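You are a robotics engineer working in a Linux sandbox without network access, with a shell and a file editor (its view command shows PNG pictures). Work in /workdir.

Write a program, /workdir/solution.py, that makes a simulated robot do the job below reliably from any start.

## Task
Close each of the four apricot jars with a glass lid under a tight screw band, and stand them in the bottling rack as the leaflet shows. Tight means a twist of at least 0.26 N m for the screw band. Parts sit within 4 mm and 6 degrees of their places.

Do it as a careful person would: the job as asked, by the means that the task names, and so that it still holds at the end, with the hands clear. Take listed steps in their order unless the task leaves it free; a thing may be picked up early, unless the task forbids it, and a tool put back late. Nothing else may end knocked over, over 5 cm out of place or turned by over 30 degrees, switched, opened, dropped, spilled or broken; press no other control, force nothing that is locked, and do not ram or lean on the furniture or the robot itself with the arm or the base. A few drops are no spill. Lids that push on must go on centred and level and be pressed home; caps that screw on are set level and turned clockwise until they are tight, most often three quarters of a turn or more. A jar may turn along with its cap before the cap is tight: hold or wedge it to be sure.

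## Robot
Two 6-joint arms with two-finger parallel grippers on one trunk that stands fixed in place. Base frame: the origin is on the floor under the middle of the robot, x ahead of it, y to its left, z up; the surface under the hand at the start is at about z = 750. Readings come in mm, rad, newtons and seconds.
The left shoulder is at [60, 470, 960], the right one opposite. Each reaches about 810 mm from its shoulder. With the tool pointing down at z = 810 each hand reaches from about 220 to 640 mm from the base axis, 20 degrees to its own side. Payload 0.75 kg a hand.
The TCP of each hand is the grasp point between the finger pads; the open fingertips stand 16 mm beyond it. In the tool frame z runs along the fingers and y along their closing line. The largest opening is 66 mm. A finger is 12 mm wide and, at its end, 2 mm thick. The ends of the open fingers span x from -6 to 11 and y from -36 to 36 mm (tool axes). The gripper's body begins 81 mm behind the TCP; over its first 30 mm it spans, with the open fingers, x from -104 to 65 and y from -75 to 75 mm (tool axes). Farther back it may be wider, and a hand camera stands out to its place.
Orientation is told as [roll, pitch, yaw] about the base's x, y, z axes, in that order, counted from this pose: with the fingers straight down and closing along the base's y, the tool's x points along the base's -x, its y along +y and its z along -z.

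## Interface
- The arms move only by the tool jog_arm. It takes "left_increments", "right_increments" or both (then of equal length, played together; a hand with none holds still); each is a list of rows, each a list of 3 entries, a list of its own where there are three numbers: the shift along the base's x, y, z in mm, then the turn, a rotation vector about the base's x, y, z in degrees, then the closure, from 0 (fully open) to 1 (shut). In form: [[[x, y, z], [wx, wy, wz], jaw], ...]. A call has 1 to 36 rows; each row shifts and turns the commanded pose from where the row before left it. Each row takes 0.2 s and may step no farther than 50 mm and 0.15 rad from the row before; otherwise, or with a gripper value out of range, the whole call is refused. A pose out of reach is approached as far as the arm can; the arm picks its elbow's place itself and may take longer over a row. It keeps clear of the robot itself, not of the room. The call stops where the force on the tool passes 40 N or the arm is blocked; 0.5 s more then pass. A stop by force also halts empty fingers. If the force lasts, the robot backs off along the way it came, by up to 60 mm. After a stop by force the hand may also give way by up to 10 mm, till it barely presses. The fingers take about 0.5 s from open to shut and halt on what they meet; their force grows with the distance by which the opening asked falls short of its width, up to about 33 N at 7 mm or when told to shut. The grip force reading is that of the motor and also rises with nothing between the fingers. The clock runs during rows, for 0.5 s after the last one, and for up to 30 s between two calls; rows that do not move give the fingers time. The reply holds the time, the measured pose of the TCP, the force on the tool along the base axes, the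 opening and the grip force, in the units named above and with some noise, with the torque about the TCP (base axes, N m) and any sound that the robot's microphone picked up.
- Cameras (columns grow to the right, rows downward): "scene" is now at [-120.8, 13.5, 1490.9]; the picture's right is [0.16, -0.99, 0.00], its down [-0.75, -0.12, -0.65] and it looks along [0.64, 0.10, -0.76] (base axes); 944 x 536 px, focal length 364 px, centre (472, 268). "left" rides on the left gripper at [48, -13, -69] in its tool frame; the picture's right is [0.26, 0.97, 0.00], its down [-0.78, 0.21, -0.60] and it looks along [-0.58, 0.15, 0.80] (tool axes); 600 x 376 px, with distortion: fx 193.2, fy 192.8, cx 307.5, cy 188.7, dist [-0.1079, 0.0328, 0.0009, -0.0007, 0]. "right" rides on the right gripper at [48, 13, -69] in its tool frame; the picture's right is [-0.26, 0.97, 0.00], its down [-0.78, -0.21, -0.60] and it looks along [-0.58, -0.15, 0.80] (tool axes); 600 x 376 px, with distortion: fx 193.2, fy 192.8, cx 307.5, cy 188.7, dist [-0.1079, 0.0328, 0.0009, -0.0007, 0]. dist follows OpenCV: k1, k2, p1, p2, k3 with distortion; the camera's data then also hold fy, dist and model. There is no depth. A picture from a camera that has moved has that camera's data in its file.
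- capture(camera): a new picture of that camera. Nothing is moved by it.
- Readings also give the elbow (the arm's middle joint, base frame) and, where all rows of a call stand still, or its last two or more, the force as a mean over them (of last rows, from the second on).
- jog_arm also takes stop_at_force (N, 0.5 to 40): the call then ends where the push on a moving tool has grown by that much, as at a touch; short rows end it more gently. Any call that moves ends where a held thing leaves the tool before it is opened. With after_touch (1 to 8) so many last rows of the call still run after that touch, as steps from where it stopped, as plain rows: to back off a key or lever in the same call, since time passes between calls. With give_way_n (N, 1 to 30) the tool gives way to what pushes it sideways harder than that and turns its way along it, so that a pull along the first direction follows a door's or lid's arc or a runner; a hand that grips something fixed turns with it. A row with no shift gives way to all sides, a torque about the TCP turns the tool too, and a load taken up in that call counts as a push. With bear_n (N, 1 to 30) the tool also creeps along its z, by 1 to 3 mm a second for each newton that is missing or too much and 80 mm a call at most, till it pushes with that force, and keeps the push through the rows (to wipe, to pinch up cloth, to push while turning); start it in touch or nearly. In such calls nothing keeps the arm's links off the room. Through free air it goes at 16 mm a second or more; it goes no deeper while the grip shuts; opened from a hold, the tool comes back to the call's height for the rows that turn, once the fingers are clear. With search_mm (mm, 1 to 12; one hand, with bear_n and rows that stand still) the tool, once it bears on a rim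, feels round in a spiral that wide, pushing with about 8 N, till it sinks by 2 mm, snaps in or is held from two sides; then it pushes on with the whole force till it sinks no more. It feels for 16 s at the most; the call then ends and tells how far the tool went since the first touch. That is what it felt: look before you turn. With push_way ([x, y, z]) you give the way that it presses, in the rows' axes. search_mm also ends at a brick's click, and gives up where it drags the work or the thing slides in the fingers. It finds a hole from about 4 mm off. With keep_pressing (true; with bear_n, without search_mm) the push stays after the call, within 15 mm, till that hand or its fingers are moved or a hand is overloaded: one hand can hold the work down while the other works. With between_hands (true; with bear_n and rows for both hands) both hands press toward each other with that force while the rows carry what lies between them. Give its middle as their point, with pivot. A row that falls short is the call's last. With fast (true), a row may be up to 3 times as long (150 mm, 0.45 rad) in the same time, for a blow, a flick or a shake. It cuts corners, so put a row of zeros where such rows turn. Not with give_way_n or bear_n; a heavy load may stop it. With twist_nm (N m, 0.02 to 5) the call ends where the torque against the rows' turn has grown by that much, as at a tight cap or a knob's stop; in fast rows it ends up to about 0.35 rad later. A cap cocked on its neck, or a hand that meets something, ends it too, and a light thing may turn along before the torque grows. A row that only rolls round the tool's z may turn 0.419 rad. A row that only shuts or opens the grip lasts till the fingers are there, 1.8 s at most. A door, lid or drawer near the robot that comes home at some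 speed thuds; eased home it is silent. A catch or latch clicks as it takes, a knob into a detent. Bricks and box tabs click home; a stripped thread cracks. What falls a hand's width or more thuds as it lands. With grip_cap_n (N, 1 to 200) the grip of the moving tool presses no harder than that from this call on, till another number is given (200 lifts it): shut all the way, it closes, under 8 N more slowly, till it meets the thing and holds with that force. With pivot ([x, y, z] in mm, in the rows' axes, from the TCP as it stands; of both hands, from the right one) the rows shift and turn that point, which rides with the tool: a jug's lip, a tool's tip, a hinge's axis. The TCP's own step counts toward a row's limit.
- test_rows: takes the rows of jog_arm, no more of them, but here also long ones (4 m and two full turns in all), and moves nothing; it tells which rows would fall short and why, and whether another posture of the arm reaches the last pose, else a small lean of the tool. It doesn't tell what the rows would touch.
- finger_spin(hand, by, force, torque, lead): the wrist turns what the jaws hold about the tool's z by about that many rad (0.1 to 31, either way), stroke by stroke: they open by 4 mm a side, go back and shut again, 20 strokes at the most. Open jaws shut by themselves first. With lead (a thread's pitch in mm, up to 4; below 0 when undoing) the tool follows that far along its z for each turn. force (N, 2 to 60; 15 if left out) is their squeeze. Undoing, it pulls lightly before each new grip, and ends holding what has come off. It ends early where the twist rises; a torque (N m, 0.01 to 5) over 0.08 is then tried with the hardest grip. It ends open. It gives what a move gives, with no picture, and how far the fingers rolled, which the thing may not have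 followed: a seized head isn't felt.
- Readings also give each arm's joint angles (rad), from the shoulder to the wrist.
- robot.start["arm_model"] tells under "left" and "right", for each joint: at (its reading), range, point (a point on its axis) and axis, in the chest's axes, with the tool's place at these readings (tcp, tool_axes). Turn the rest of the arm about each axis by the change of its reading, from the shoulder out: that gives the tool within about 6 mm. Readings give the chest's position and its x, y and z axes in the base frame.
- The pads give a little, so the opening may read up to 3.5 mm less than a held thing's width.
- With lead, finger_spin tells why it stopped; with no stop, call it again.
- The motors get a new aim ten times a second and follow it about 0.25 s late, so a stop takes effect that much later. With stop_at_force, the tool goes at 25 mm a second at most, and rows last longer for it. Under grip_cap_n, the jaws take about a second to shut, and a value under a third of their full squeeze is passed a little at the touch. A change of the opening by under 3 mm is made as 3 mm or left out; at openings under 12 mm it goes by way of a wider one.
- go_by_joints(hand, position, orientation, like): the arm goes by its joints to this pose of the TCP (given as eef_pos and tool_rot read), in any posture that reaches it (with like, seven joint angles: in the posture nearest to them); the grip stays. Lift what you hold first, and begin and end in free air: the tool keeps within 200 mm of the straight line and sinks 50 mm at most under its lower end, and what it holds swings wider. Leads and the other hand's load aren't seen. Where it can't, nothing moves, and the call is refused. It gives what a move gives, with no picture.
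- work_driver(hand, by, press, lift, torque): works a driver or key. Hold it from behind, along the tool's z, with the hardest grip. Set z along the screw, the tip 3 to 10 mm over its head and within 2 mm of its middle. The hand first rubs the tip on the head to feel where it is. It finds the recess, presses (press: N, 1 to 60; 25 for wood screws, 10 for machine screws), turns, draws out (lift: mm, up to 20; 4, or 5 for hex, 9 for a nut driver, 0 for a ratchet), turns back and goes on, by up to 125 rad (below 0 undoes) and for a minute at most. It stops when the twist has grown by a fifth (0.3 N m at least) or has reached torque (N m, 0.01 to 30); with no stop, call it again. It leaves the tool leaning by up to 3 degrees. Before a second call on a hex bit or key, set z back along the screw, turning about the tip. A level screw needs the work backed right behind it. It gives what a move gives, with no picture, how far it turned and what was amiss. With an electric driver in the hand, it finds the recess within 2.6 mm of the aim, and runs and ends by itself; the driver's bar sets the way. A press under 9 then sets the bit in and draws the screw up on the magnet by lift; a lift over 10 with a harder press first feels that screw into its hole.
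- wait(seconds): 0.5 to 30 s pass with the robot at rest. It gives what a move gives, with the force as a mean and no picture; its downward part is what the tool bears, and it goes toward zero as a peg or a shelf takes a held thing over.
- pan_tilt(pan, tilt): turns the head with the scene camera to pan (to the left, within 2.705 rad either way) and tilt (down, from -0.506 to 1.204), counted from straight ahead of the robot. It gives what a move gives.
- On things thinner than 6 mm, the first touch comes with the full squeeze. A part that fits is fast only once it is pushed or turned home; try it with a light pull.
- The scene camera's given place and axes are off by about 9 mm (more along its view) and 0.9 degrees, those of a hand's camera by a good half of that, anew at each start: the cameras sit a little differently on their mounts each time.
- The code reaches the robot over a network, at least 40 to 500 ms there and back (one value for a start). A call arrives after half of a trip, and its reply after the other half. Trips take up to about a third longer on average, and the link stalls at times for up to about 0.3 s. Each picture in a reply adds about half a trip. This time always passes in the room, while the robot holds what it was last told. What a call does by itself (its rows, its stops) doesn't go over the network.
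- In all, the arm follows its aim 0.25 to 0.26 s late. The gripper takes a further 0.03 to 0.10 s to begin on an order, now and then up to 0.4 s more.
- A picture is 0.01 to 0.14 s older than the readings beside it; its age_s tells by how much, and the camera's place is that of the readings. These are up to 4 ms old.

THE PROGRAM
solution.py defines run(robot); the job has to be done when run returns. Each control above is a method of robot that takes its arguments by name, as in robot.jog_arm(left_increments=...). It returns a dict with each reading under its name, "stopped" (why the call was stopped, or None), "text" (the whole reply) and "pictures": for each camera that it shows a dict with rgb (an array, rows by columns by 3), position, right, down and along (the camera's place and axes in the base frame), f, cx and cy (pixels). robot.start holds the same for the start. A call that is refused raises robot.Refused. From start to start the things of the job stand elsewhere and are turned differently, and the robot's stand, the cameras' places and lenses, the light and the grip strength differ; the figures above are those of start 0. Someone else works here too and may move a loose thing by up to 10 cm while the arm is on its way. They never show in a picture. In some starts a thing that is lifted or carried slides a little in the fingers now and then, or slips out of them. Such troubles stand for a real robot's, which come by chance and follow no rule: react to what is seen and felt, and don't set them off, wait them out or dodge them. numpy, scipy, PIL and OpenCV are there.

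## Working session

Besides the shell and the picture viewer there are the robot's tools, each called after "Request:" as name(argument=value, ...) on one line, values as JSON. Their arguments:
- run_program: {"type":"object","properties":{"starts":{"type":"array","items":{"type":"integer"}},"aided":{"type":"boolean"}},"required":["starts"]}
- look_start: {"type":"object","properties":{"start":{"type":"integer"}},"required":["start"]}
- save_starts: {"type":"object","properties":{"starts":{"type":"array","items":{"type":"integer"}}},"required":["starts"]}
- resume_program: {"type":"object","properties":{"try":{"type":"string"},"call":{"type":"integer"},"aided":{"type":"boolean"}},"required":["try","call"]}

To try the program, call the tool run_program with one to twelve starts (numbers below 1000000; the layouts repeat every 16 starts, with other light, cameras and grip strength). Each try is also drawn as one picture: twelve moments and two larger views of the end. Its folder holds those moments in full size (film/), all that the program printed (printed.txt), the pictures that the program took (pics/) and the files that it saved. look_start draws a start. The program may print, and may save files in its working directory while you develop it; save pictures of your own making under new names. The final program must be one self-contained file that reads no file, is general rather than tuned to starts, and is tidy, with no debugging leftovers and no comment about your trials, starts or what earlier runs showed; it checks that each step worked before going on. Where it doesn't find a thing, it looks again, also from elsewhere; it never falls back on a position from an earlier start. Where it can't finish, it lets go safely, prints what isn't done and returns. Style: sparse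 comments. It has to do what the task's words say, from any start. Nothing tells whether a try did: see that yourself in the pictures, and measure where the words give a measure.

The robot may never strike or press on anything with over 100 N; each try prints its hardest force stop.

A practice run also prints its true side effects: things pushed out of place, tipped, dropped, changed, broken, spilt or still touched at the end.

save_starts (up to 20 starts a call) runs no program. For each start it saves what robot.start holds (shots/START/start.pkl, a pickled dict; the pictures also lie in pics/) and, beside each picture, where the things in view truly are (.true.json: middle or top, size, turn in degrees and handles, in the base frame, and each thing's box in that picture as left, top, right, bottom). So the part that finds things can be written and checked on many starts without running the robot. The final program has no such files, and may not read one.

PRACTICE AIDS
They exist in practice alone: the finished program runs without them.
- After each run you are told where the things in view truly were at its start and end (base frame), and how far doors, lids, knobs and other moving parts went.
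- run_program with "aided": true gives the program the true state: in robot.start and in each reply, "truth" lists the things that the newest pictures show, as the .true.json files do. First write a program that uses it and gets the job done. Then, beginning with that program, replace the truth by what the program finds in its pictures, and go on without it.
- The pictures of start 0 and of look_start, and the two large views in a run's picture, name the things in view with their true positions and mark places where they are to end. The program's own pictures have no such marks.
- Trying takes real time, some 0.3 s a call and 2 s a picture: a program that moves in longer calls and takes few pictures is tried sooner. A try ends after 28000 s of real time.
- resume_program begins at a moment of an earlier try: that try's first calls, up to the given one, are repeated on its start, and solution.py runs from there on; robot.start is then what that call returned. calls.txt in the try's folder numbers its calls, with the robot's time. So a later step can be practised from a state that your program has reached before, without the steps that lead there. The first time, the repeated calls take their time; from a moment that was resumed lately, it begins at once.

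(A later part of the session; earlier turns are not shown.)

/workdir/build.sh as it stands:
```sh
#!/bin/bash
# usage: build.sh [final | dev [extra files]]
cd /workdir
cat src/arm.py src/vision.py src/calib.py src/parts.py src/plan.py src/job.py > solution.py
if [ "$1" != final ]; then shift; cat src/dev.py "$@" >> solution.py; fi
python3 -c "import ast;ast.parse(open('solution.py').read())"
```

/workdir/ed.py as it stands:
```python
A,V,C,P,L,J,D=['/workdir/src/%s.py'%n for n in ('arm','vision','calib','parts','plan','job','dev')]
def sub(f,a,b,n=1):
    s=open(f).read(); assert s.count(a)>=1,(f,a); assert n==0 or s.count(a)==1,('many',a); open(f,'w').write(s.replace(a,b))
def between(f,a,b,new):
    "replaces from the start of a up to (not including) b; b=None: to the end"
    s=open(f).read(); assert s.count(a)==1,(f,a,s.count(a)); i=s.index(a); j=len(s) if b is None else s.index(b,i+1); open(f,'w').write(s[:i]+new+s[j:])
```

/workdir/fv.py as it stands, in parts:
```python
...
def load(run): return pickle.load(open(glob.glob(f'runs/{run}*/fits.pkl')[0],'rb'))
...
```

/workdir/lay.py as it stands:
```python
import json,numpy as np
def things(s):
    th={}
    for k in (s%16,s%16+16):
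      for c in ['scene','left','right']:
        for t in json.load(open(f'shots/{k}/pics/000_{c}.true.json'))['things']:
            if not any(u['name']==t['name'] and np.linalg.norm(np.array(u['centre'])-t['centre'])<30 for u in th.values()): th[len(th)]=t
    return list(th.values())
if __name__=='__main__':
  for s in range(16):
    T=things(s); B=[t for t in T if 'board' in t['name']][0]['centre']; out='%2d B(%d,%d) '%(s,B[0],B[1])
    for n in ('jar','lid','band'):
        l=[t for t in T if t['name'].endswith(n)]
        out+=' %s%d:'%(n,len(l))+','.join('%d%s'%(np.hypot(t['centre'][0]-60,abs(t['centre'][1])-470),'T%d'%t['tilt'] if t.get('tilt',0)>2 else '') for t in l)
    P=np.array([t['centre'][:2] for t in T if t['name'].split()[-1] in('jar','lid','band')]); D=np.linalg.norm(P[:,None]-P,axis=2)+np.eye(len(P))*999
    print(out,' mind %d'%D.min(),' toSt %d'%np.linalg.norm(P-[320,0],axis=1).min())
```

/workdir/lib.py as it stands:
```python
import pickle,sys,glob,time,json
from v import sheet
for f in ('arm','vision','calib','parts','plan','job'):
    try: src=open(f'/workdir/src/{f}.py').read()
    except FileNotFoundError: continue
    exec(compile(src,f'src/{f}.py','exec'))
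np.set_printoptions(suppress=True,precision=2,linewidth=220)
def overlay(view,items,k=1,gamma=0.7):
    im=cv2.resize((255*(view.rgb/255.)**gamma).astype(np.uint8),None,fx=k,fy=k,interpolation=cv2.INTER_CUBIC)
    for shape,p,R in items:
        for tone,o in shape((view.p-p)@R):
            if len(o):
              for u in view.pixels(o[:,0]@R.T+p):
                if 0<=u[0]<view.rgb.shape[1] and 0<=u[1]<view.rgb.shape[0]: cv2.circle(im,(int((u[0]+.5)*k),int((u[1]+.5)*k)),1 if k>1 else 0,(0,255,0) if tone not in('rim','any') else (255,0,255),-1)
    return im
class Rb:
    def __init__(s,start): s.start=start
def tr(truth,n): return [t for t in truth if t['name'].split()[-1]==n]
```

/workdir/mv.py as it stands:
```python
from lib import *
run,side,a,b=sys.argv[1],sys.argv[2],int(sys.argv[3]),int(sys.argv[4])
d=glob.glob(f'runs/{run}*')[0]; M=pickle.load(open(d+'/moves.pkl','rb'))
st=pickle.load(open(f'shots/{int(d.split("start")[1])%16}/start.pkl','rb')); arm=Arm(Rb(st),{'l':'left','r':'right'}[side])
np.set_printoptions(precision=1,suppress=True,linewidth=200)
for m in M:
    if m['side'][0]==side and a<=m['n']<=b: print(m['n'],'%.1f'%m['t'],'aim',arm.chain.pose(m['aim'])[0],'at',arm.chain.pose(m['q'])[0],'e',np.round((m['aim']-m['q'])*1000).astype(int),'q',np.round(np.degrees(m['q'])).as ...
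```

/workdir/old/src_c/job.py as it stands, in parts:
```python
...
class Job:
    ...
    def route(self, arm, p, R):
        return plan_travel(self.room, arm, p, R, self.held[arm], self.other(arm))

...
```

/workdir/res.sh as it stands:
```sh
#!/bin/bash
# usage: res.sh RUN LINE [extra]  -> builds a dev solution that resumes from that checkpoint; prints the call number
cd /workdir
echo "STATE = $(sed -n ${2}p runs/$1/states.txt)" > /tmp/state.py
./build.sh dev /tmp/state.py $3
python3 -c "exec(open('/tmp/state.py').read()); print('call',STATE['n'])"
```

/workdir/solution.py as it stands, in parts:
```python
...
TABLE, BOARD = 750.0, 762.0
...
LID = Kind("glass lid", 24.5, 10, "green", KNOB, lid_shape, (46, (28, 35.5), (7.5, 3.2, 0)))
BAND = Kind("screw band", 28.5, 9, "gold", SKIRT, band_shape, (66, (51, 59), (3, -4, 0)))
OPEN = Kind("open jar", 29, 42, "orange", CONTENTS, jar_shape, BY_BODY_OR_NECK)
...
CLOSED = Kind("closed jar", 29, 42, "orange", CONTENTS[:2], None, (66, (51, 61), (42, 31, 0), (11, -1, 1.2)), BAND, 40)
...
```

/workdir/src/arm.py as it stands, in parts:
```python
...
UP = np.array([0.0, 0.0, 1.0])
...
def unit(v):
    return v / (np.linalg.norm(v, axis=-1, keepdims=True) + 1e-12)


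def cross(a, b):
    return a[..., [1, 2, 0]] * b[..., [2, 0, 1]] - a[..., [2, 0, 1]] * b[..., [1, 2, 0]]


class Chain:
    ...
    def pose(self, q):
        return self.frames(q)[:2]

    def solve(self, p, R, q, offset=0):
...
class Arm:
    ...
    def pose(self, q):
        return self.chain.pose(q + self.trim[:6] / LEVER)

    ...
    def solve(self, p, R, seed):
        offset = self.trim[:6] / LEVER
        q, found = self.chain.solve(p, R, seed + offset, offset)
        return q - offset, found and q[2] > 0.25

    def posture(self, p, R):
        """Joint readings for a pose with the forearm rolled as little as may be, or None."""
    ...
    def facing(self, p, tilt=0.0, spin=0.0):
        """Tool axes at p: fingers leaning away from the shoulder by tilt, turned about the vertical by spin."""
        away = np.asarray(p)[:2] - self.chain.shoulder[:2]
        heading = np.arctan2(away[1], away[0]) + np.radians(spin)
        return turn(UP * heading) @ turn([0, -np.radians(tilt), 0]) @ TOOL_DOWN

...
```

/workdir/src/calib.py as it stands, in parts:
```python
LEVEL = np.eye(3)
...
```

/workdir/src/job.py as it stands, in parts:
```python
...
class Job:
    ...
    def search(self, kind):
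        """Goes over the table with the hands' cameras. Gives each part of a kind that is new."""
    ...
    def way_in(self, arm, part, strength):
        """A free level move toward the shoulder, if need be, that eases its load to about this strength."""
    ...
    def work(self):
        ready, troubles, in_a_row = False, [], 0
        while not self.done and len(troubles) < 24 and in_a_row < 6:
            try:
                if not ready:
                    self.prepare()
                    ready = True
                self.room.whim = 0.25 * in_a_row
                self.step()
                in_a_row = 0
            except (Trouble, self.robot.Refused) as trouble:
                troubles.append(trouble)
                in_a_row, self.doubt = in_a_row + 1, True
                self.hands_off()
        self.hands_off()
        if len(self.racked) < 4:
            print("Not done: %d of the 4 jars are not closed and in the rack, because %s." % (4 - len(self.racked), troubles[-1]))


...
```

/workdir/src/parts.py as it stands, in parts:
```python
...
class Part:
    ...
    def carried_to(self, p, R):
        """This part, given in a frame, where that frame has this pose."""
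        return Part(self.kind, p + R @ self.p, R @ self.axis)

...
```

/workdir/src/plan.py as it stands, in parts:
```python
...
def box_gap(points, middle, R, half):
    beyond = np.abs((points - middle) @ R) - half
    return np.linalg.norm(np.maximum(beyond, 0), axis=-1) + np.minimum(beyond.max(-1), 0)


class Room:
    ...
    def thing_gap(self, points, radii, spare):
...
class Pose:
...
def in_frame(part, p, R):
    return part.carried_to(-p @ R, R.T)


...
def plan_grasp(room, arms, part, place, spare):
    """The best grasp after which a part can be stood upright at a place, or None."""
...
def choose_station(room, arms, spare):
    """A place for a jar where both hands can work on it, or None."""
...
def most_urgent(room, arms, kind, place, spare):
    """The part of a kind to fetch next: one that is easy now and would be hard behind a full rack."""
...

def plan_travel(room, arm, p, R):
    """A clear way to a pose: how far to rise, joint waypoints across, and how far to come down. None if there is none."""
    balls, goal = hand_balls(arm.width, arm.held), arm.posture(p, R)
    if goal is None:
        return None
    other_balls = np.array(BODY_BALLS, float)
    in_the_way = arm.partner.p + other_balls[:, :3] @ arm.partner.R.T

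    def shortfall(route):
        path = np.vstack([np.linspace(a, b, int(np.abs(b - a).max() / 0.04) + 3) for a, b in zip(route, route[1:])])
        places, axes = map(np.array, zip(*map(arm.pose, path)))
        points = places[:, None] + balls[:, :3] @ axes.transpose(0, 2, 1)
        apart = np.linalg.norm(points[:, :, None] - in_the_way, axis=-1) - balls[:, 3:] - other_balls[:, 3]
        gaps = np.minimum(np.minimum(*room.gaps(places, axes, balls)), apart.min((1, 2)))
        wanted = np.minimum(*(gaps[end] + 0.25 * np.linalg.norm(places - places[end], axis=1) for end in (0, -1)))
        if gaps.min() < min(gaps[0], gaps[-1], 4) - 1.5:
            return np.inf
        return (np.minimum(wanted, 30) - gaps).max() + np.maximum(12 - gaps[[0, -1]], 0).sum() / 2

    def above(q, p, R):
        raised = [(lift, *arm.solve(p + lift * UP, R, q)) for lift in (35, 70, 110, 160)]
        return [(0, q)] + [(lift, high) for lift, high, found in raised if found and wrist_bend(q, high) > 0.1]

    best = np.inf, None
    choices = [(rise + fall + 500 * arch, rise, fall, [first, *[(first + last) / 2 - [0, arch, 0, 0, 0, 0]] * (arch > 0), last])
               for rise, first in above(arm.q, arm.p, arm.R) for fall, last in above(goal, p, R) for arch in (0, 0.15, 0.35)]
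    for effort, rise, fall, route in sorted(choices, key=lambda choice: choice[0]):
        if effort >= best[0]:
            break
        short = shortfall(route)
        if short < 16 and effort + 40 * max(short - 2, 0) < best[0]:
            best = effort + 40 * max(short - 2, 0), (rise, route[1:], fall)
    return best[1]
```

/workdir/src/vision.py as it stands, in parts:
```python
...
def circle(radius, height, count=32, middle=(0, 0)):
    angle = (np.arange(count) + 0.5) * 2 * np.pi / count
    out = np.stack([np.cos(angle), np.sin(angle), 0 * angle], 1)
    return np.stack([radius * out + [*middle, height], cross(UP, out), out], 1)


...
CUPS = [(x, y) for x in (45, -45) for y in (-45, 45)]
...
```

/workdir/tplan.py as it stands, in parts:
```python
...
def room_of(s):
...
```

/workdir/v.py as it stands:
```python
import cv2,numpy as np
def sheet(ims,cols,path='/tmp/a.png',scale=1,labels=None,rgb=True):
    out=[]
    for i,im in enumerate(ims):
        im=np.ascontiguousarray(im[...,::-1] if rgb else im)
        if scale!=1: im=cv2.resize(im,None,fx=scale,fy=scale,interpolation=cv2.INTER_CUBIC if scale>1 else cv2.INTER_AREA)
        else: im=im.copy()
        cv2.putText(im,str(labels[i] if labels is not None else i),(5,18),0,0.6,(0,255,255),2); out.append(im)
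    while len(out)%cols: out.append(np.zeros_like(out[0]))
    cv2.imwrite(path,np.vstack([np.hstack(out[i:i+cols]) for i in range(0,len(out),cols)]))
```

```bash
cd /workdir && cat > t.py <<'EOF'
import glob,re,numpy as np
for d in sorted(glob.glob('runs/04[2-9]*')):
    last=None; out=[]
    for l in open(d+'/log.txt',errors='ignore'):
        if ' pick ' in l and 'TROUBLE' not in l: last=None
        m=re.search(r'#(\d+) +hold (.) w([\d.]+) \[(.*?)\] \[(.*?)\] (.*?) \[',l)
        if m:
            p=np.array(m[4].split(),float); w=float(m[3]); a=np.array(m[5].split(),float); k=m[6]
            if last and (np.linalg.norm(p-last[0])>1.5 or abs(w-last[1])>.7 or abs(a[0]-last[2][0])>4): out.append('#%s %s d%.1f w%.0f>%.0f a%.0f'%(m[1],k.split()[0][:2]+k.split()[-1][0],np.linalg.norm(p-last[0]),last[1],w,a[0]-last[2][0]))
            last=p,w,a
    print(d[5:],' | '.join(out))
EOF
python3 t.py; grep -a -B6 "left the tool" runs/048_start52/log.txt runs/049_start72/log.txt | cut -c1-220; python3 mv.py 049_start72 r 468 475; python3 mv.py 048_start52 l 279 283
```

```text
042_start48 
042_start49 
042_start50 #103 opj d2.6 w57>57 a0 | #210 scb d0.3 w56>55 a0 | #442 gll d0.5 w32>32 a10 | #559 scb d1.6 w54>54 a-2
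042_start51 #145 scb d3.8 w54>54 a0
runs/048_start52/log.txt- 370 #271 survey J(604,40)0.0 j(321,-1)0.9 j(704,-163)1.1 j(547,-338)1.0<BAD e13 T73> b(636,415)1.6 b(613,260)1.6 b(486,-272)1.7 l(617,-119)1.6 l(681,-257)1.5 l(618,498)1.5  racked ['1.01/0.69']
runs/048_start52/log.txt- 370 #271 pick glass lid [618.3 498.7 760. ] T0 s1.48 lid err [-3.1 -1.2 -0. ] T0 y-30
runs/048_start52/log.txt- 377 #275   inspect l glass lid [620.4 500.2 760. ] T0 s1.65 lid err [-1.1  0.4  0. ] T0 y-30 change 2.6
runs/048_start52/log.txt- 379 #277   inspect l glass lid [620.2 500.4 760. ] T0 s1.55 lid err [-1.2  0.5  0. ] T0 y-30 change 0.3
runs/048_start52/log.txt- 383 #280   closed in l miss [0.2 0.3 1. ] lag [ 0.2 -0.7 -0.8] lean 0
runs/048_start52/log.txt- 384 #281   grip l 32.1 [620.6 500.7 780.7]
runs/048_start52/log.txt: 386 #282    reply jog_arm stopped in row 5 (left hand): the held thing left the tool; the commanded pose is now the  []
--
runs/049_start72/log.txt- 729 #457 pick glass lid [ 656.7 -176.1  772. ] T0 s1.46 lid err [-3.5 -1.1 -0. ] T0 y-162
runs/049_start72/log.txt- 735 #461   inspect r glass lid [ 660.1 -176.   772. ] T0 s1.55 lid err [-0.1 -1.   0. ] T0 y-162 change 3.4
runs/049_start72/log.txt- 738 #463   inspect r glass lid [ 660.4 -175.8  772. ] T0 s1.38 lid err [ 0.2 -0.8  0. ] T0 y-162 change 0.4
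runs/049_start72/log.txt- 743 #466   closed in r miss [1.7 1.  3.3] lag [-1.1  0.4  0.1] lean 24
runs/049_start72/log.txt- 744 #467   grip r 31.6 [ 657.9 -177.9  797.9]
runs/049_start72/log.txt- 746 #469   hold r w31.6 [ 7.  -0.2 23.8] [-23.3  -0.1] glass lid [ 660.9 -176.6  808.9] T0 s1.37 lid err [-0.3 -1.6  0.9] T0 y-162
runs/049_start72/log.txt: 753 #474    reply go_by_joints stopped (right hand): the held thing left the tool; the commanded pose is now the measured ['heard: thud']
468 746.5 aim [ 660.4 -174.4  873.8] at [ 653.3 -179.1  831.7] e [  2 -53 -19   0   8   4] q [25 59 41  4 58 -5] w32 F [ 2.5  0.3 -3.1] Tz -0.03 
470 749.2 aim [ 658.4 -175.6  909.2] at [ 653.6 -178.8  868.7] e [  1 -60   1   1  -8  -4] q [25 57 37  4 63 -5] w32 F [ 0.7  0.1 -3.5] Tz 0.0 
471 750.1 aim [ 655.1 -172.   908.8] at [ 650.9 -174.7  872.2] e [  0 -49 -11   3   3  -2] q [26 56 38  4 63 -4] w32 F [ 7.2  2.3 -1.8] Tz 0.01 
472 751.5 aim [ 502.4  -45.3 1020.2] at [504.9 -44.4 990.4] e [  2 -53   9  -2 -10   3] q [43 33 61  3 55 -2] w32 F [8.8 8.  1. ] Tz 0.0 
473 752.5 aim [ 499.9  -42.8 1019.9] at [501.6 -43.  988.6] e [  1 -48  -4   4  -3  -4] q [43 33 62  2 55 -1] w32 F [9.3 8.3 1.8] Tz -0.03 
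474 753.8 aim [319.2   5.3 938.6] at [458.4 -27.  975.6] e [ 236 -122  306  -12 -115   38] q [48 30 68  2 53  0] w0 F [-6.3 -7.7 -2.2] Tz -0.04 STOP
475 755.0 aim [458.4 -27.  975.6] at [458.9 -26.7 975.8] e [ 1 -1  1 -2  1  3] q [47 30 68  2 53 -1] w0 F [-6.1 -6.5 -2.1] Tz -0.06 
279 382.3 aim [618.  503.1 786.3] at [615.6 504.4 781.6] e [ 3 -8 -1 -1 -3  4] q [-2 55 55 -3 71 -5] w46 F [2.3 0.4 2.5] Tz 0.03 
280 383.4 aim [617.9 502.8 780.9] at [615.7 504.2 777.1] e [ 3 -6 -2 -1 -2  6] q [-2 55 56 -3 71 -4] w46 F [-5.3  0.   4.6] Tz 0.01 
281 384.8 aim [622.9 504.5 796.1] at [615.9 504.3 777.6] e [  0 -31  -5   0  -2   0] q [-2 55 55 -3 71 -5] w32 F [-4.5  0.6 -0.3] Tz 0.0 
282 386.7 aim [626.  504.9 845.9] at [615.2 504.5 814. ] e [  1 -47 -19  -2   3   4] q [-2 52 55 -3 75 -5] w0 F [-3.1 -0.4 -1. ] Tz -0.03 STOP
283 387.8 aim [615.2 504.5 814. ] at [615.2 504.5 814.1] e [0 0 0 0 0 0] q [-2 52 55 -3 75 -5] w0 F [-3.3  0.  -0.2] Tz 0.01 Traceback (most recent call last):
  File "/workdir/t.py", line 4, in <module>
    for l in open(d+'/log.txt',errors='ignore'):
             ~~~~^^^^^^^^^^^^^^^^^^^^^^^^^^^^^^
FileNotFoundError: [Errno 2] No such file or directory: 'runs/043_start48/log.txt'
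```

```bash
cd /workdir && sed -i "s|runs/04\[2-9\]\*|runs/04[89]*|" t.py && python3 t.py; grep -ah " hold . " runs/04[89]*/log.txt | grep -a "jar \[" | awk '{print $5}' | sort | uniq -c | tr '\n' ' '
```

```text
048_start48 #402 clj d2.4 w55>55 a0 | #430 opj d1.7 w57>57 a0 | #599 opj d1.8 w57>57 a-8 | #655 scb d1.7 w54>54 a-2
048_start49 
048_start50 #97 opj d1.8 w57>57 a0 | #508 scb d0.8 w55>54 a-4 | #761 clj d2.0 w56>56 a0
048_start51 #95 opj d4.3 w57>57 a-10 | #145 scb d3.2 w54>54 a0 | #261 opj d1.9 w57>57 a0 | #441 opj d2.0 w57>57 a-7 | #666 gll d3.6 w32>32 a9 | #693 scb d0.3 w56>55 a0
048_start52 
048_start53 #121 gll d3.9 w32>32 a-11 | #125 gll d3.3 w32>32 a-0 | #211 opj d2.7 w57>57 a-0 | #518 clj d1.7 w55>55 a0 | #568 gll d1.5 w32>32 a11 | #852 clj d2.1 w54>54 a-0
049_start68 
049_start69 #127 gll d3.1 w32>32 a0 | #272 clj d1.8 w56>56 a0 | #453 clj d2.0 w55>55 a-0
049_start70 #466 gll d1.5 w32>32 a11 | #582 clj d1.8 w55>55 a0 | #764 clj d1.7 w55>55 a0
049_start71 #404 clj d2.6 w56>56 a0 | #441 clj d2.3 w56>56 a0
049_start72 #506 gll d3.5 w32>32 a0
049_start73 #408 clj d2.0 w56>56 a0 | #615 opj d1.9 w57>57 a0 | #642 gll d2.0 w32>32 a0
049_start74 #101 opj d10.8 w56>56 a-2 | #289 opj d1.5 w56>56 a0 | #474 opj d3.1 w57>57 a0 | #688 gll d2.1 w32>32 a0
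049_start75 #283 opj d2.4 w57>57 a-0
049_start76 #445 clj d1.8 w56>56 a0 | #475 clj d2.3 w55>55 a-0
049_start77 #95 opj d2.2 w57>57 a-1 | #120 gll d3.4 w32>32 a0
049_start78 #625 opj d1.6 w57>57 a-1
049_start79 #434 opj d1.9 w57>57 a-1 | #678 scb d1.8 w54>54 a0
      2 w48.0       2 w49.5       1 w51.5       1 w51.8       6 w54.0       2 w54.1       2 w54.2       2 w54.3       4 w54.4      12 w54.5       6 w54.6       5 w54.7       6 w54.8       6 w54.9      11 w55.0       2 w55.1      14 w55.4       8 w55.5       8 w55.6       9 w55.7      18 w55.8      18 w55.9      14 w56.1       2 w56.2       4 w56.4      10 w56.5       9 w56.6      10 w56.7      12 w56.8      11 w56.9      16 w57.0      15 w57.1      27 w57.2       8 w57.3      12 w57.4 
```

```bash
cd /workdir && cat tplan.py
```

```text
from lib import *
from lay import things
D=pickle.load(open('runs/017_start37/cal.pkl','rb')); rb=Rb(dict(D['start'],pictures=D['first'])); arms=[Arm(rb,'left'),Arm(rb,'right')]
def room_of(s):
    T=things(s); B=np.array(tr(T,'board')[0]['centre'])+[0,0,6.]
    room=Room(Fixture(board_shape,B,LEVEL),Fixture(rack_shape,B-[15,0,0],LEVEL))
    for n,k in (('jar',OPEN),('lid',LID),('band',BAND)):
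        for t in tr(T,n):
            p=np.array(t['centre']); ax=UP
            if t['tilt']>2:
                out=over_board(room.board,p)[1]; ax=turn(cross(UP,out)*np.radians(t['tilt']))@UP
                if k is OPEN and s%16==13: ax=np.array([0.05,-1.,0])*(1 if s==13 else -1)
            room.parts.append(Part(k,p,unit(ax)))
    g=plan_grid(B+[21,-514,0],120,80,20,0).reshape(-1,3); d=np.minimum(130-abs(g[:,0]-B[0]-21),90-abs(g[:,1]-B[1]+514)); g[:,2]=TABLE+np.minimum(20+1.2*d,115); room.cloth=g
    return room
def desc(g,part):
    if not g: return 'NONE(%d,%d,T%d)'%(*part.p[:2],part.tilt)
    return '%s%.1f/p%d'%(g.arm.side[0],g.cost,np.degrees(np.arccos(np.clip(-g.R[:,2]@part.axis,-1,1))))+('T%d'%part.tilt if part.tilt>2 else '')
for s in map(int,sys.argv[1:]):
    room=room_of(s); out=''; t=time.time()
    for cup in CUPS:
        jars=[p for p in room.parts if p.kind is OPEN]
        if not jars: break
        st=choose_station(room,arms,[])
        if st is None: out+=' NO STATION'; break
        h=plan_screwing(room,arms,st,[]); out+=' | (%d,%d %s%.1f)'%(*st[:2],h.arm.side[0],h.cost); jar=None
        for k,dz in ((OPEN,0),(LID,46),(BAND,46)):
            L=[p for p in room.parts if p.kind is k]
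            if not L: continue
            p=most_urgent(room,arms,k,st+UP*dz,[jar]*(jar is not None)) or L[0]; g=plan_grasp(room,arms,p,st+UP*dz,[jar]*(jar is not None)); out+=' '+desc(g,p); room.parts.remove(p)
            if k is OPEN: jar=Part(CLOSED,st); room.parts.append(jar)
        c=room.rack.p+[*cup,46]; g=plan_grasp(room,arms,jar,c,[]); out+=' '+desc(g,jar); jar.p=c
    print(s,'t%.0f'%(time.time()-t),out)
```

```bash
cd /workdir && cp -r src old/src_f && cat > e.py <<'EOF'
from ed import *
sub(L,'''def plan_travel(room''','''def joint_path(route):
    return np.vstack([np.linspace(a, b, int(np.abs(b - a).max() / 0.04) + 3) for a, b in zip(route, route[1:])])


def detours(room, arm, goal):
    """Ways to bend a route, as a cost and a change of its midway posture. A load goes round things rather than over."""
    middle = (arm.q + goal) / 2
    p, R = arm.pose(middle)
    sideways, bends = unit(cross(arm.pose(goal)[0] - arm.p, UP)), []
    for aside in (0, 45, -45, 90, -90, 140, -140, 190, -190) if arm.held else ():
        q, found = arm.solve(p + aside * sideways, R, middle)
        if found and np.abs(q - middle).max() < 0.9:
            track = np.array([arm.held.carried_to(*arm.pose(x)).p for x in joint_path([arm.q, q, goal])]) * [1, 1, 0]
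            exposed = sum(room.thing_gap(track + z * UP, 25, ()) < 5 for z in (BOARD, BOARD + 55)) + 2 * (track[:, 0] < 270)
            bends.append((np.linalg.norm(np.diff(track, axis=0), axis=1) @ (0.5 + 1.5 * exposed[1:]) + 20 * bool(aside), q - middle))
    bends = bends[:1] + sorted(bends[1:], key=lambda bend: bend[0])[:2] or [(0, 0 * middle)]
    return [(cost + 500 * arch, bend - [0, arch, 0, 0, 0, 0]) for cost, bend in bends for arch in (0, 0.15, 0.35)]


def plan_travel(room''')
sub(L,'''        path = np.vstack([np.linspace(a, b, int(np.abs(b - a).max() / 0.04) + 3) for a, b in zip(route, route[1:])])
        places, axes = map(np.array, zip(*map(arm.pose, path)))''','''        places, axes = map(np.array, zip(*map(arm.pose, joint_path(route))))''')
between(L,"    choices = [(rise + fall + 500","    for effort, rise",'''    ways = itertools.product(above(arm.q, arm.p, arm.R), above(goal, p, R), detours(room, arm, goal))
    choices = [(rise + fall + cost, rise, fall, [first, *[(first + last) / 2 + bend] * int(bend.any()), last])
               for (rise, first), (fall, last), (cost, bend) in ways]
''')
EOF
python3 e.py
cat > tcar.py <<'EOF'
import sys; layouts=list(map(int,sys.argv[1:])); sys.argv=sys.argv[:1]
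from tplan import *
arms[0].partner,arms[1].partner=arms[1],arms[0]
def setpose(a,p,R,w=66): a.q=a.posture(p,R); a.p,a.R=a.pose(a.q); a.width=w
import lib
new=lib.detours
old=lambda room,arm,goal:[(500*a,-np.array([0,a,0,0,0,0])) for a in (0,.15,.35)]
ST={0:[],1:[]}; tracks=[]
def carry(room,g,part,place,spare):
    arm=g.arm; o=arm.partner; p=o.chain.shoulder+[250,120*o.sign,40]; setpose(o,p,o.facing(p))
    j=Job.__new__(Job); j.room=room; arm.held=in_frame(part,g.p,g.R); setpose(arm,g.p,g.R,part.kind.widths[1]-4)
    p=g.p+35*UP+j.way_in(arm,part,9.7)
    if arm.posture(p,g.R) is None: print('no lift'); return
    setpose(arm,p,g.R,arm.width)
    for mode,f in enumerate((old,new)):
        lib.detours=f; got=[]; j.travel=lambda arm,p,R: got.append((plan_travel(room,arm,p,R),p,R)); t=time.time()
        try: j.carry(arm,place,spare)
        except Trouble as e: print(mode,e); continue
        (rise,route,fall),p,R=got[0]; first=arm.solve(arm.p+rise*UP,arm.R,arm.q)[0]
        tr_=np.array([arm.held.carried_to(*arm.pose(x)).p for x in joint_path([first]+route)]); d=np.linalg.norm(np.diff(tr_[:,:2],axis=0),axis=1)
        far=np.linalg.norm((tr_-place)[1:,:2],axis=1)>60
        if part.kind is not CLOSED: ST[mode].append((time.time()-t,tr_[:,2].max()-part.kind.half-762,d.sum(),d@(far&(room.thing_gap(tr_[1:]*[1,1,0]+UP*817,25,())<0)),d@(box_gap(tr_[1:]*[1,1,0]+UP*762,room.rack.p,room.rack.R,[88,88,9])<0),tr_[:,0].min()))
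        tracks.append((mode,tr_,[(q.p.copy(),q.kind.radius) for q in room.parts],room.rack.p))
    arm.held=None
for s in layouts:
    room=room_of(s)
    for cup in CUPS:
        if not any(p.kind is OPEN for p in room.parts): break
        st=choose_station(room,arms,[]); jar=None
        for k,dz in ((OPEN,0),(LID,46),(BAND,46)):
            sp=[jar]*(jar is not None); p=most_urgent(room,arms,k,st+UP*dz,sp)
            if not p: continue
            g=plan_grasp(room,arms,p,st+UP*dz,sp); room.parts.remove(p); carry(room,g,p,st+UP*dz,sp)
            if k is OPEN: jar=Part(CLOSED,st); room.parts.append(jar)
        if not jar: break
        c=room.rack.p+[*cup,46]; g=plan_grasp(room,arms,jar,c,[]); room.parts.remove(jar); carry(room,g,jar,c,[]); jar.p=c; room.parts.append(jar)
for m in ST: a=np.array(ST[m]); print(m,len(a),'time,height,length,over tall,over rack,minx mean',a.mean(0),'max',a.max(0),'min x',a[:,5].min())
pickle.dump(tracks,open('/tmp/tracks.pkl','wb'))
EOF
time python3 tcar.py 0 1 4 8 9 12
```

```text
0 72 time,height,length,over tall,over rack,minx mean [  0.07 143.63 365.5   79.45  51.64 324.88] max [  0.27 295.77 630.72 234.45 225.52 329.51] min x 308.0806646391812
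1 72 time,height,length,over tall,over rack,minx mean [  0.16 124.15 386.66  16.56  10.5  322.42] max [  0.48 226.8  620.57 216.16 202.34 329.51] min x 274.1358174160113
real	2m30.348s
user	2m30.230s
sys	0m0.088s
```

```bash
cd /workdir && cat > t.py <<'EOF'
from lib import *
T=pickle.load(open('/tmp/tracks.pkl','rb')); ims=[]
pairs=[(a,b) for a,b in zip(T[::2],T[1::2])]
def over(t): return (box_gap(t[1]*[1,1,0]+UP*762,t[3],LEVEL,[88,88,9])<0).mean()*(np.linalg.norm(t[1][-1,:2]-t[3][:2])>100)
pairs.sort(key=lambda p:-over(p[1])-0.01*over(p[0]))
for a,b in pairs[:12]:
    im=np.full((300,450,3),255,np.uint8); f=lambda p:(int(225-p[1]*.45),int(300-(p[0]-200)*.45))
    cv2.rectangle(im,f(a[3]+88),f(a[3]-88),(150,150,150),1)
    for p,r in a[2]: cv2.circle(im,f(p),int(r*.45),(255,140,0) if p[2]>785 else (0,150,0),-1)
    for t,c in ((a,(255,0,0)),(b,(0,0,255))): cv2.polylines(im,[np.int32([f(p) for p in t[1]])],False,c,1)
    cv2.putText(im,'%d %d'%(a[1][:,2].max(),b[1][:,2].max()),(300,290),0,.5,(0,0,0)); ims.append(im)
sheet(ims,4)
EOF
python3 t.py
```

```text
(no output)
```

View /tmp/a.png

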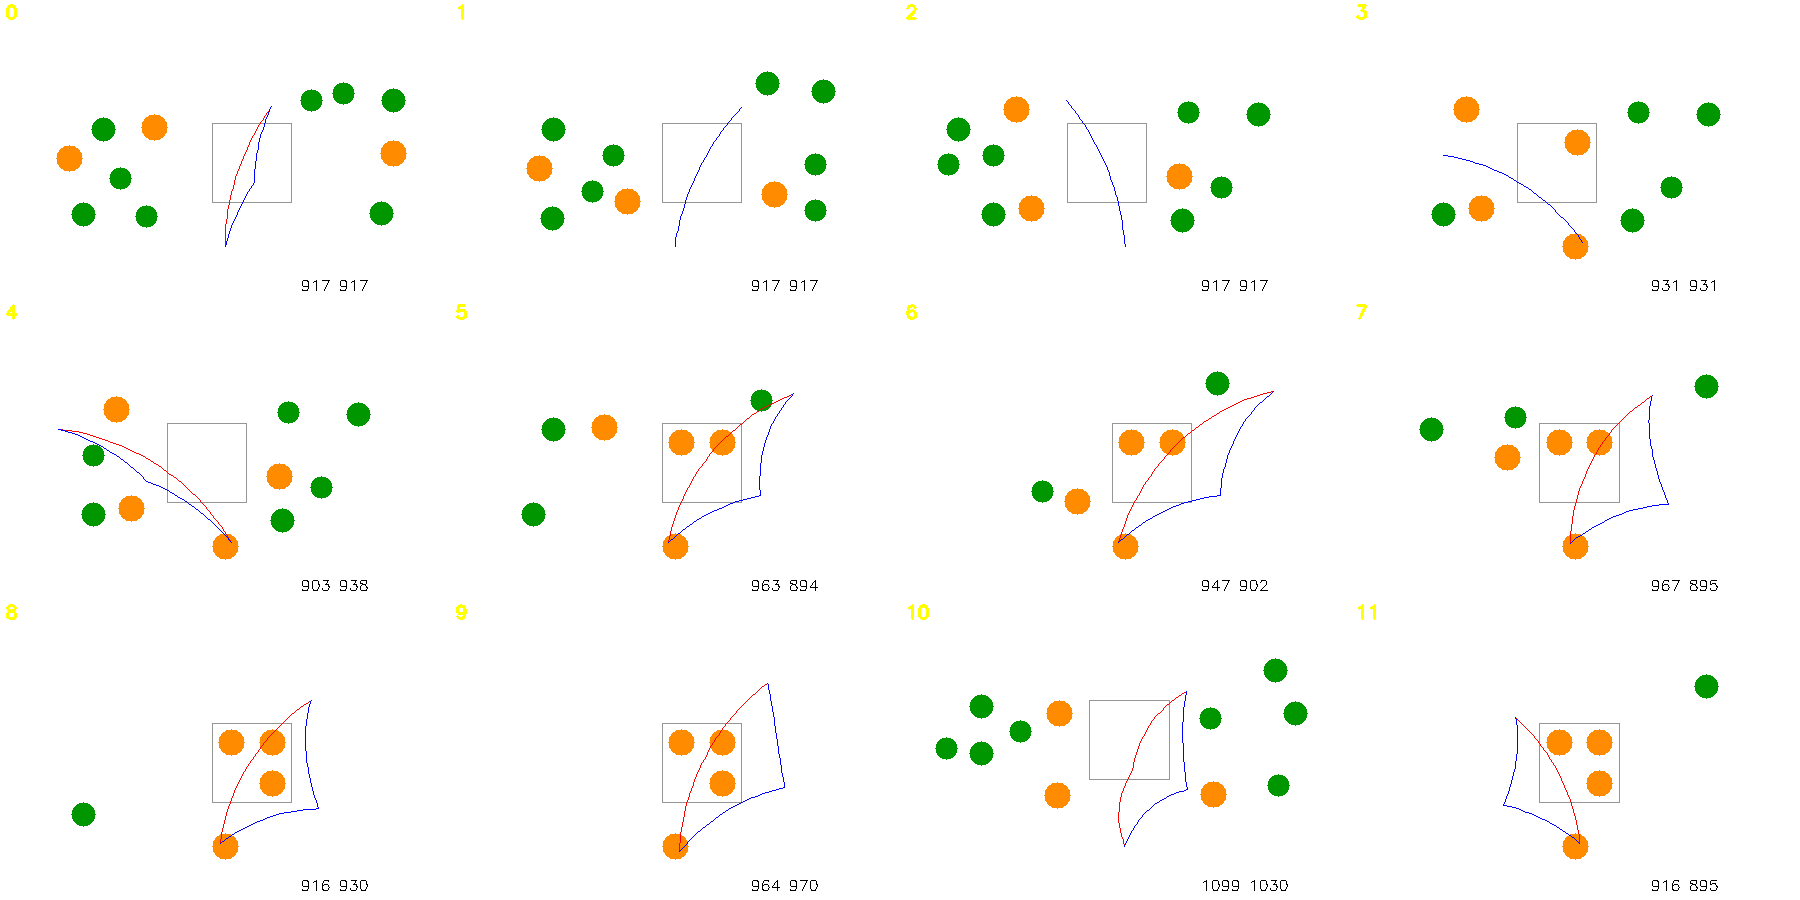

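```bash
cd /workdir && for r in 049_start68 049_start77; do python3 -c "
for i,l in enumerate(open('runs/$r/states.txt')):
    s=eval(l); print(i+1,s['n'],s['jar'] and s['jar'][0][:8],s['racked'],end=' | ')
print()"; done
```

```text
1 78 None [] | 2 101 open jar [] | 3 126 jar with [] | 4 151 jar with [] | 5 220 closed j [] | 6 248 None [0] | 7 273 open jar [0] | 8 299 jar with [0] | 9 325 jar with [0] | 10 385 closed j [0] | 11 414 None [0, 1] | 12 435 None [0, 1] | 13 456 None [0, 1] | 14 474 None [0, 1] | 15 495 None [0, 1] | 16 562 open jar [0, 1] | 
1 78 None [] | 2 101 open jar [] | 3 127 jar with [] | 4 152 jar with [] | 5 222 closed j [] | 6 250 None [0] | 7 274 open jar [0] | 8 300 jar with [0] | 9 327 jar with [0] | 10 388 closed j [0] | 11 417 None [0, 1] | 12 443 open jar [0, 1] | 13 468 jar with [0, 1] | 14 494 jar with [0, 1] | 15 555 closed j [0, 1] | 16 582 None [0, 1, 2] | 17 593 None [0, 1, 2] | 18 602 None [0, 1, 2] | 19 611 None [0, 1, 2] | 20 620 None [0, 1, 2] | 21 629 None [0, 1, 2] | 
```

```bash
cd /workdir && cat > /tmp/one.py <<'EOF'
VERBOSE = True
_step = Job.step
def _one(j):
    if j.jar and j.jar.tilt < 5 and not j.doubt: j.done = True; j.racked = set(range(4)); return
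    _step(j)
Job.step = _one
EOF
./res.sh 049_start68 11 /tmp/one.py
```

```text
call 414
```

Request:
resume_program(try="049_start68", call=414, aided=true)

```text
start 68: the program ran to its end; ended at 711 s after 40 calls; force stops 0; side effects: none; picture: runs/050_start68/film.png
truly, at the start (base frame, mm): apricot preserve jar middle [490.0, 508.0, 792.0], turned 167.0 degrees; glass jar lid middle [615.0, 505.0, 760.0], turned -30.0 degrees; apricot preserve jar middle [702.0, -156.0, 804.0], turned -93.0 degrees; glass jar lid middle [618.0, -113.0, 772.0], turned 17.0 degrees; apricot preserve jar middle [465.0, 261.0, 804.0], turned 89.0 degrees; glass jar lid middle [452.0, 369.0, 772.0], turned -164.0 degrees; apricot preserve jar middle [560.0, -334.0, 789.0], turned 1.0 degrees; glass jar lid middle [684.0, -251.0, 772.0], turned 105.0 degrees; screw band middle [630.0, 420.0, 771.0], turned -90.0 degrees; screw band middle [434.0, -148.0, 771.0], turned -144.0 degrees; screw band middle [607.0, 266.0, 771.0], turned -139.0 degrees; screw band middle [486.0, -266.0, 771.0], turned -146.0 degrees; bottling rack middle [555.0, 90.0, 784.0], turned -90.0 degrees; bottling board middle [570.0, 90.0, 756.0], turned -90.0 degrees; khaki shorts middle [590.0, -425.0, 782.0], its own corners (two of the hem, then the upper outer ends) [[602.0, -378.0, 751.0], [471.0, -388.0, 751.0], [472.0, -492.0, 755.0], [621.0, -517.0, 752.0]], the middle of its top edge [515.0, -445.0, 751.0], 18% lying open
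truly, at the end (base frame, mm): apricot preserve jar middle [601.0, 134.0, 808.0], turned 127.0 degrees; glass jar lid middle [601.0, 134.0, 854.0], turned -53.0 degrees; apricot preserve jar middle [702.0, -156.0, 804.0], turned -93.0 degrees; glass jar lid middle [618.0, -113.0, 772.0], turned 17.0 degrees; apricot preserve jar middle [601.0, 44.0, 808.0], turned 64.0 degrees; glass jar lid middle [601.0, 44.0, 854.0], turned 152.0 degrees; apricot preserve jar middle [319.0, 11.0, 792.0], turned -179.0 degrees; glass jar lid middle [684.0, -251.0, 772.0], turned 105.0 degrees; screw band middle [630.0, 420.0, 771.0], turned -90.0 degrees; screw band middle [601.0, 44.0, 848.0], turned -84.0 degrees; screw band middle [601.0, 134.0, 848.0], turned 24.0 degrees; screw band middle [486.0, -266.0, 771.0], turned -146.0 degrees; khaki shorts middle [590.0, -424.0, 783.0], its own corners (two of the hem, then the upper outer ends) [[602.0, -378.0, 751.0], [471.0, -388.0, 751.0], [472.0, -492.0, 755.0], [621.0, -517.0, 752.0]], the middle of its top edge [515.0, -444.0, 751.0], 18% lying open
```

```bash
cd /workdir && cut -c1-200 runs/050_start68/log.txt
```

```text
 657 #418     swing l [ 311.8  589.4 1000.8] miss [ 2.  -0.5  0.7] q [-24.6 -13.7 116.5  -3.3  78.2  -0.5] True
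 657 #419 survey J(603,40)0.0 J(605,130)0.0 j(546,-339)1.0<BAD e14 T73> j(703,-163)1.1 b(637,415)1.6 b(486,-272)1.7 l(617,-119)1.5 l(680,-257)1.4  racked ['0.84/0.70', '0.86/0.70']
 657 #419 pick open jar [ 546.6 -339.1  792. ] T0 s1.03 jar err [-13.8  -0.3   3. ] T73 y1
 663 #421     swing r [ 545.6 -339.2  893.2] miss [-1.  -0.1  1.2] q [ 16.3  34.1  72.3  -1.4  72.7 -24.1] True
 663 #422   inspect r open jar [ 558.6 -341.3  788. ] T73 s1.20 jar err [-1.8 -2.5 -1. ] T73 y1 change 48.1
 668 #424     swing r [ 568.  -353.   878.1] miss [0.7 0.7 0.6] q [ 13.1  43.3  59.    1.7  82.3 107. ] True
 668 #425   inspect r open jar [ 556.6 -336.6  792.8] T78 s1.20 jar err [-3.8  2.2  3.8] T73 y1 change 8.2
 671 #426     move r from [ 568.1 -351.6  878. ] to [ 562.2 -348.8  853.6] miss [-0.  -0.   0.2] ang 0.3 q [ 11.9  42.8  64.9   6.4  75.9 104.2] F [11.4, 3.0, -0.6] True
 671 #427   inspect r open jar [ 557.3 -335.2  795.2] T78 s1.13 jar err [-3.1  3.5  6.2] T73 y1 change 2.4
 673 #428     move r from [ 562.4 -346.9  853.5] to [ 561.9 -347.2  845.9] miss [ 1.2 -0.9  1.6] ang 0.1 q [ 11.9  43.3  65.2   6.7  74.9 104.1] F [1.1, 0.6, 3.0] True
 675 #429     move r from [ 563.1 -348.1  847.5] to [ 559.2 -346.1  829.2] miss [ 0.9 -0.8  1.4] ang 0.1 q [ 12.1  44.1  67.2   6.8  72.3 104. ] F [1.1, 0.1, 2.4] True
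 677 #430     move r from [ 560.1 -346.9  830.6] to [ 557.6 -345.8  813.6] miss [ 1.1 -1.   2. ] ang 0.2 q [ 12.1  45.   68.5   6.9  69.9 103.8] F [1.5, 0.4, 2.4] True
 678 #431     move r from [ 558.6 -346.8  815.5] to [ 555.8 -345.3  797.5] miss [ 0.8 -0.6  1.4] ang 0.2 q [ 12.3  46.2  69.7   7.   67.7 103.6] F [0.9, 0.1, 2.3] True
 678 #431   closed in r miss [-0.2  0.3 -0.4] lag [-0.8  0.7 -1.5] lean 9
 680 #432   grip r 57.1 [ 556.6 -345.7  798.9]
 682 #433     move r from [ 556.6 -345.7  798.9] to [ 556.6 -345.7  833.9] miss [ 0.7 -0.5 -1.1] ang 0.0 q [ 12.3  43.4  68.1   6.6  72.1 104.2] F [4.4, 0.7, -7.1] True
 682 #434   hold r w57.1 [7.4 0.1 6.8] [-54.3  -0.1] open jar [ 557.4 -336.2  827. ] T77 s1.10 jar err [-3.   3.6  5. ] T73 y2
 686 #436     swing r [ 537.  -141.5  880.1] miss [-0.3 -0.6 -3.7] q [36.  29.2 94.5 -3.6 13.6 55.5] True
 687 #437    refused go_by_joints it found no way there; nothing moved
 689 #439     swing r [447.3 -55.3 855.9] miss [ 0.6 -1.6 -1.9] q [ 47.7  30.5 108.   -7.5 -16.2  29.5] True
 692 #441     swing r [318.8  -4.2 854.9] miss [ 0.3 -0.4 -2.2] q [ 59.4  31.5 120.8 -12.4 -44.4   6. ] True
 692 #441     swing r [318.8  -4.2 854.9] miss [ 0.3 -0.4 -2.2] q [ 59.4  31.5 120.8 -12.4 -44.4   6. ] True
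 692 #442   hold r w57.1 [7.5 0.1 7. ] [-54.3  -0.1] open jar [321.7  -0.5 844.4] T1 s1.01 jar err [ 0.  -1.4 -2.6] T3 y-179
 695 #443     move r from [320.1  -4.3 853.8] to [318.3  -3.8 821.3] miss [-0.7 -1.4 -2.4] ang 0.4 q [ 59.4  38.  119.8 -11.3 -50.    4.2] F [-3.2, -4.4, 1.8] True
 696 #444     move r from [317.7  -5.3 818.9] to [318.9  -2.7 809.3] miss [-1.  -1.4 -1.4] ang 0.5 q [ 59.6  40.1 118.9 -10.9 -51.    3.9] F [-2.0, -4.2, 1.7] True
 697 #445     move r from [317.9  -4.  807.8] to [319.3  -2.4 800.9] miss [-1.2 -0.2  0.5] ang 0.2 q [ 59.6  41.6 118.2 -10.8 -52.2   3.7] F [-3.6, -4.1, 4.4] True
 697 #445   lowered r -2 miss [-0.2  1.2  2. ] lag [ 1.1  0.4 -0.1] lean 71
 701 #447     move r from [318.2  -2.5 801.5] to [301.5 -39.6 858.2] miss [-0.2 -0.1  0.1] ang 0.0 q [ 58.5  27.9 129.8 -12.8 -50.5   4.8] F [1.9, 4.0, -6.7] True
 701 #448   inspect r open jar [325.1  11.2 792. ] T0 s1.41 jar err [3.3 3.3 0. ] T0 y-179 change 12.3
 701 #448 hands off
 706 #451     move r from [301.  -39.7 858.9] to [283.8 -78.2 917.3] miss [ 0.1  0.5 -0.3] ang 0.0 q [ 57.1  12.  139.  -16.1 -44.2   7.7] F [2.6, 4.5, -6.0] True
 710 #453     swing r [ 310.2 -590.   999.2] miss [ 0.4  0.1 -0.9] q [-24.2 -13.5 116.4  -1.5  76.1   0.5] True
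 710 #453 end
```

```bash
cd /workdir && ./res.sh 049_start77 16 /tmp/one.py
```

```text
call 582
```

Request:
resume_program(try="049_start77", call=582, aided=true)

```text
start 77: the program ran to its end; ended at 994 s after 38 calls; force stops 0; side effects: none; picture: runs/051_start77/film.png
truly, at the start (base frame, mm): apricot preserve jar middle [397.0, 486.0, 778.0], turned 178.0 degrees; glass jar lid middle [555.0, 289.0, 772.0], turned -53.0 degrees; apricot preserve jar middle [377.0, -268.0, 804.0], turned 20.0 degrees; glass jar lid middle [494.0, -285.0, 772.0], turned 165.0 degrees; apricot preserve jar middle [429.0, 191.0, 804.0], turned -119.0 degrees; glass jar lid middle [618.0, 462.0, 760.0], turned 114.0 degrees; apricot preserve jar middle [457.0, -105.0, 804.0], turned 85.0 degrees; glass jar lid middle [657.0, -103.0, 772.0], turned 94.0 degrees; screw band middle [580.0, 370.0, 771.0], turned -90.0 degrees; screw band middle [561.0, -111.0, 771.0], turned 140.0 degrees; screw band middle [420.0, 306.0, 771.0], turned -167.0 degrees; screw band middle [660.0, -184.0, 771.0], turned 81.0 degrees; bottling rack middle [505.0, 40.0, 784.0], turned -90.0 degrees; bottling board middle [520.0, 40.0, 756.0], turned -90.0 degrees
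truly, at the end (base frame, mm): apricot preserve jar middle [315.0, -1.0, 792.0], turned 44.0 degrees; glass jar lid middle [550.0, -6.0, 854.0], turned -136.0 degrees; apricot preserve jar middle [551.0, 85.0, 808.0], turned 74.0 degrees; glass jar lid middle [459.0, -6.0, 854.0], turned -167.0 degrees; apricot preserve jar middle [459.0, -5.0, 808.0], turned -155.0 degrees; glass jar lid middle [550.0, 86.0, 854.0], turned 78.0 degrees; apricot preserve jar middle [550.0, -5.0, 808.0], turned 65.0 degrees; glass jar lid middle [657.0, -103.0, 772.0], turned 94.0 degrees; screw band middle [550.0, -5.0, 848.0], turned -6.0 degrees; screw band middle [459.0, -5.0, 848.0], turned -53.0 degrees; screw band middle [551.0, 85.0, 848.0], turned -5.0 degrees; screw band middle [660.0, -184.0, 771.0], turned 81.0 degrees; khaki shorts middle [541.0, -474.0, 783.0], its own corners (two of the hem, then the upper outer ends) [[551.0, -428.0, 751.0], [422.0, -437.0, 751.0], [423.0, -541.0, 756.0], [571.0, -567.0, 752.0]], the middle of its top edge [465.0, -494.0, 751.0], 18% lying open
```

```bash
cd /workdir && cut -c1-200 runs/051_start77/log.txt | grep -av "   move" | head -60
```

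```text
 941 #586     swing r [ 310.1 -590.6 1001. ] miss [ 0.2 -0.6  1.1] q [-28.3 -14.9 117.6   5.7  79.2  -1.4] True
 941 #587 survey J(555,0)0.0 J(553,89)0.0 J(465,-1)0.0 b(669,-179)1.4 l(657,-99)1.2 j(396,486,T84)0.9  racked ['0.79/0.61', '1.04/0.69', '1.02/0.67']
 941 #587 pick open jar [396.9 486.4 778.2] T85 s0.87 jar err [ 1.9 -1.6  0.2] T90 y178
 948 #589     swing l [382.1 508.4 864.4] miss [-0.1  0.9  0.1] q [-15.    3.7 128.2  20.2  44.2  59.3] True
 948 #590   inspect l open jar [396.5 487.9 776.5] T88 s1.05 jar err [ 1.5 -0.1 -1.5] T90 y178 change 3.6
 951 #592   inspect l open jar [396.5 488.  777.4] T89 s0.86 jar err [ 1.5 -0.1 -0.6] T90 y178 change 0.7
 959 #596   closed in l miss [-0.1  0.3  0.4] lag [ 0.8  0.2 -0.3] lean 19
 961 #597   grip l 55.5 [396.3 500.  780. ]
 962 #599   hold l w55.5 [10.4  0.3  4.7] [-54.7  -0.3] open jar [396.5 489.4 812.4] T88 s0.81 jar err [0.5 0.4 0.4] T90 y177
 966 #601    refused go_by_joints it found no way there; nothing moved
 969 #603     swing l [396.9 408.  838.1] miss [-1.   0.6 -1.4] q [  8.3   3.5 139.   20.5  13.8  42.8] True
 971 #605     swing l [362.5 313.6 863.3] miss [-0.2  2.  -2. ] q [ 30.9  -1.9 151.9  15.5 -16.1  31. ] True
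 971 #605     swing l [362.5 313.6 863.3] miss [-0.2  2.  -2. ] q [ 30.9  -1.9 151.9  15.5 -16.1  31. ] True
 974 #607     swing l [319.5   2.6 857. ] miss [ 0.2  1.4 -2.3] q [ 59.4  32.  121.  -10.7 -45.5   7.6] True
 974 #608   hold l w55.5 [10.4  0.2  4.8] [-54.7  -0.4] open jar [320.9   0.4 845.5] T1 s0.86 jar err [ 1.4 -1.6  1.5] T2 y45
 979 #611   lowered l -2 miss [ 0.4 -1.8  4.5] lag [ 0.5  0.5 -2.1] lean 73
 983 #614   inspect l open jar [320.8  -0.2 792. ] T0 s0.92 jar err [ 1.3 -0.2  0. ] T0 y44 change 0.8
 983 #614 hands off
 993 #619     swing l [310.5 589.9 999.3] miss [ 0.6 -0.1 -0.6] q [-24.5 -13.7 116.7  -1.5  76.8   2.8] True
 993 #619 end
```

```bash
cd /workdir && cat > e.py <<'EOF'
from ed import *
sub(J,"len(troubles) < 24 and in_a_row < 6","len(troubles) < 30 and in_a_row < 8")
sub(J,"self.room.whim = 0.25 * in_a_row","self.room.whim = 0.25 * min(in_a_row, 5)")
EOF
python3 e.py; ./build.sh dev
```

```text
(no output)
```

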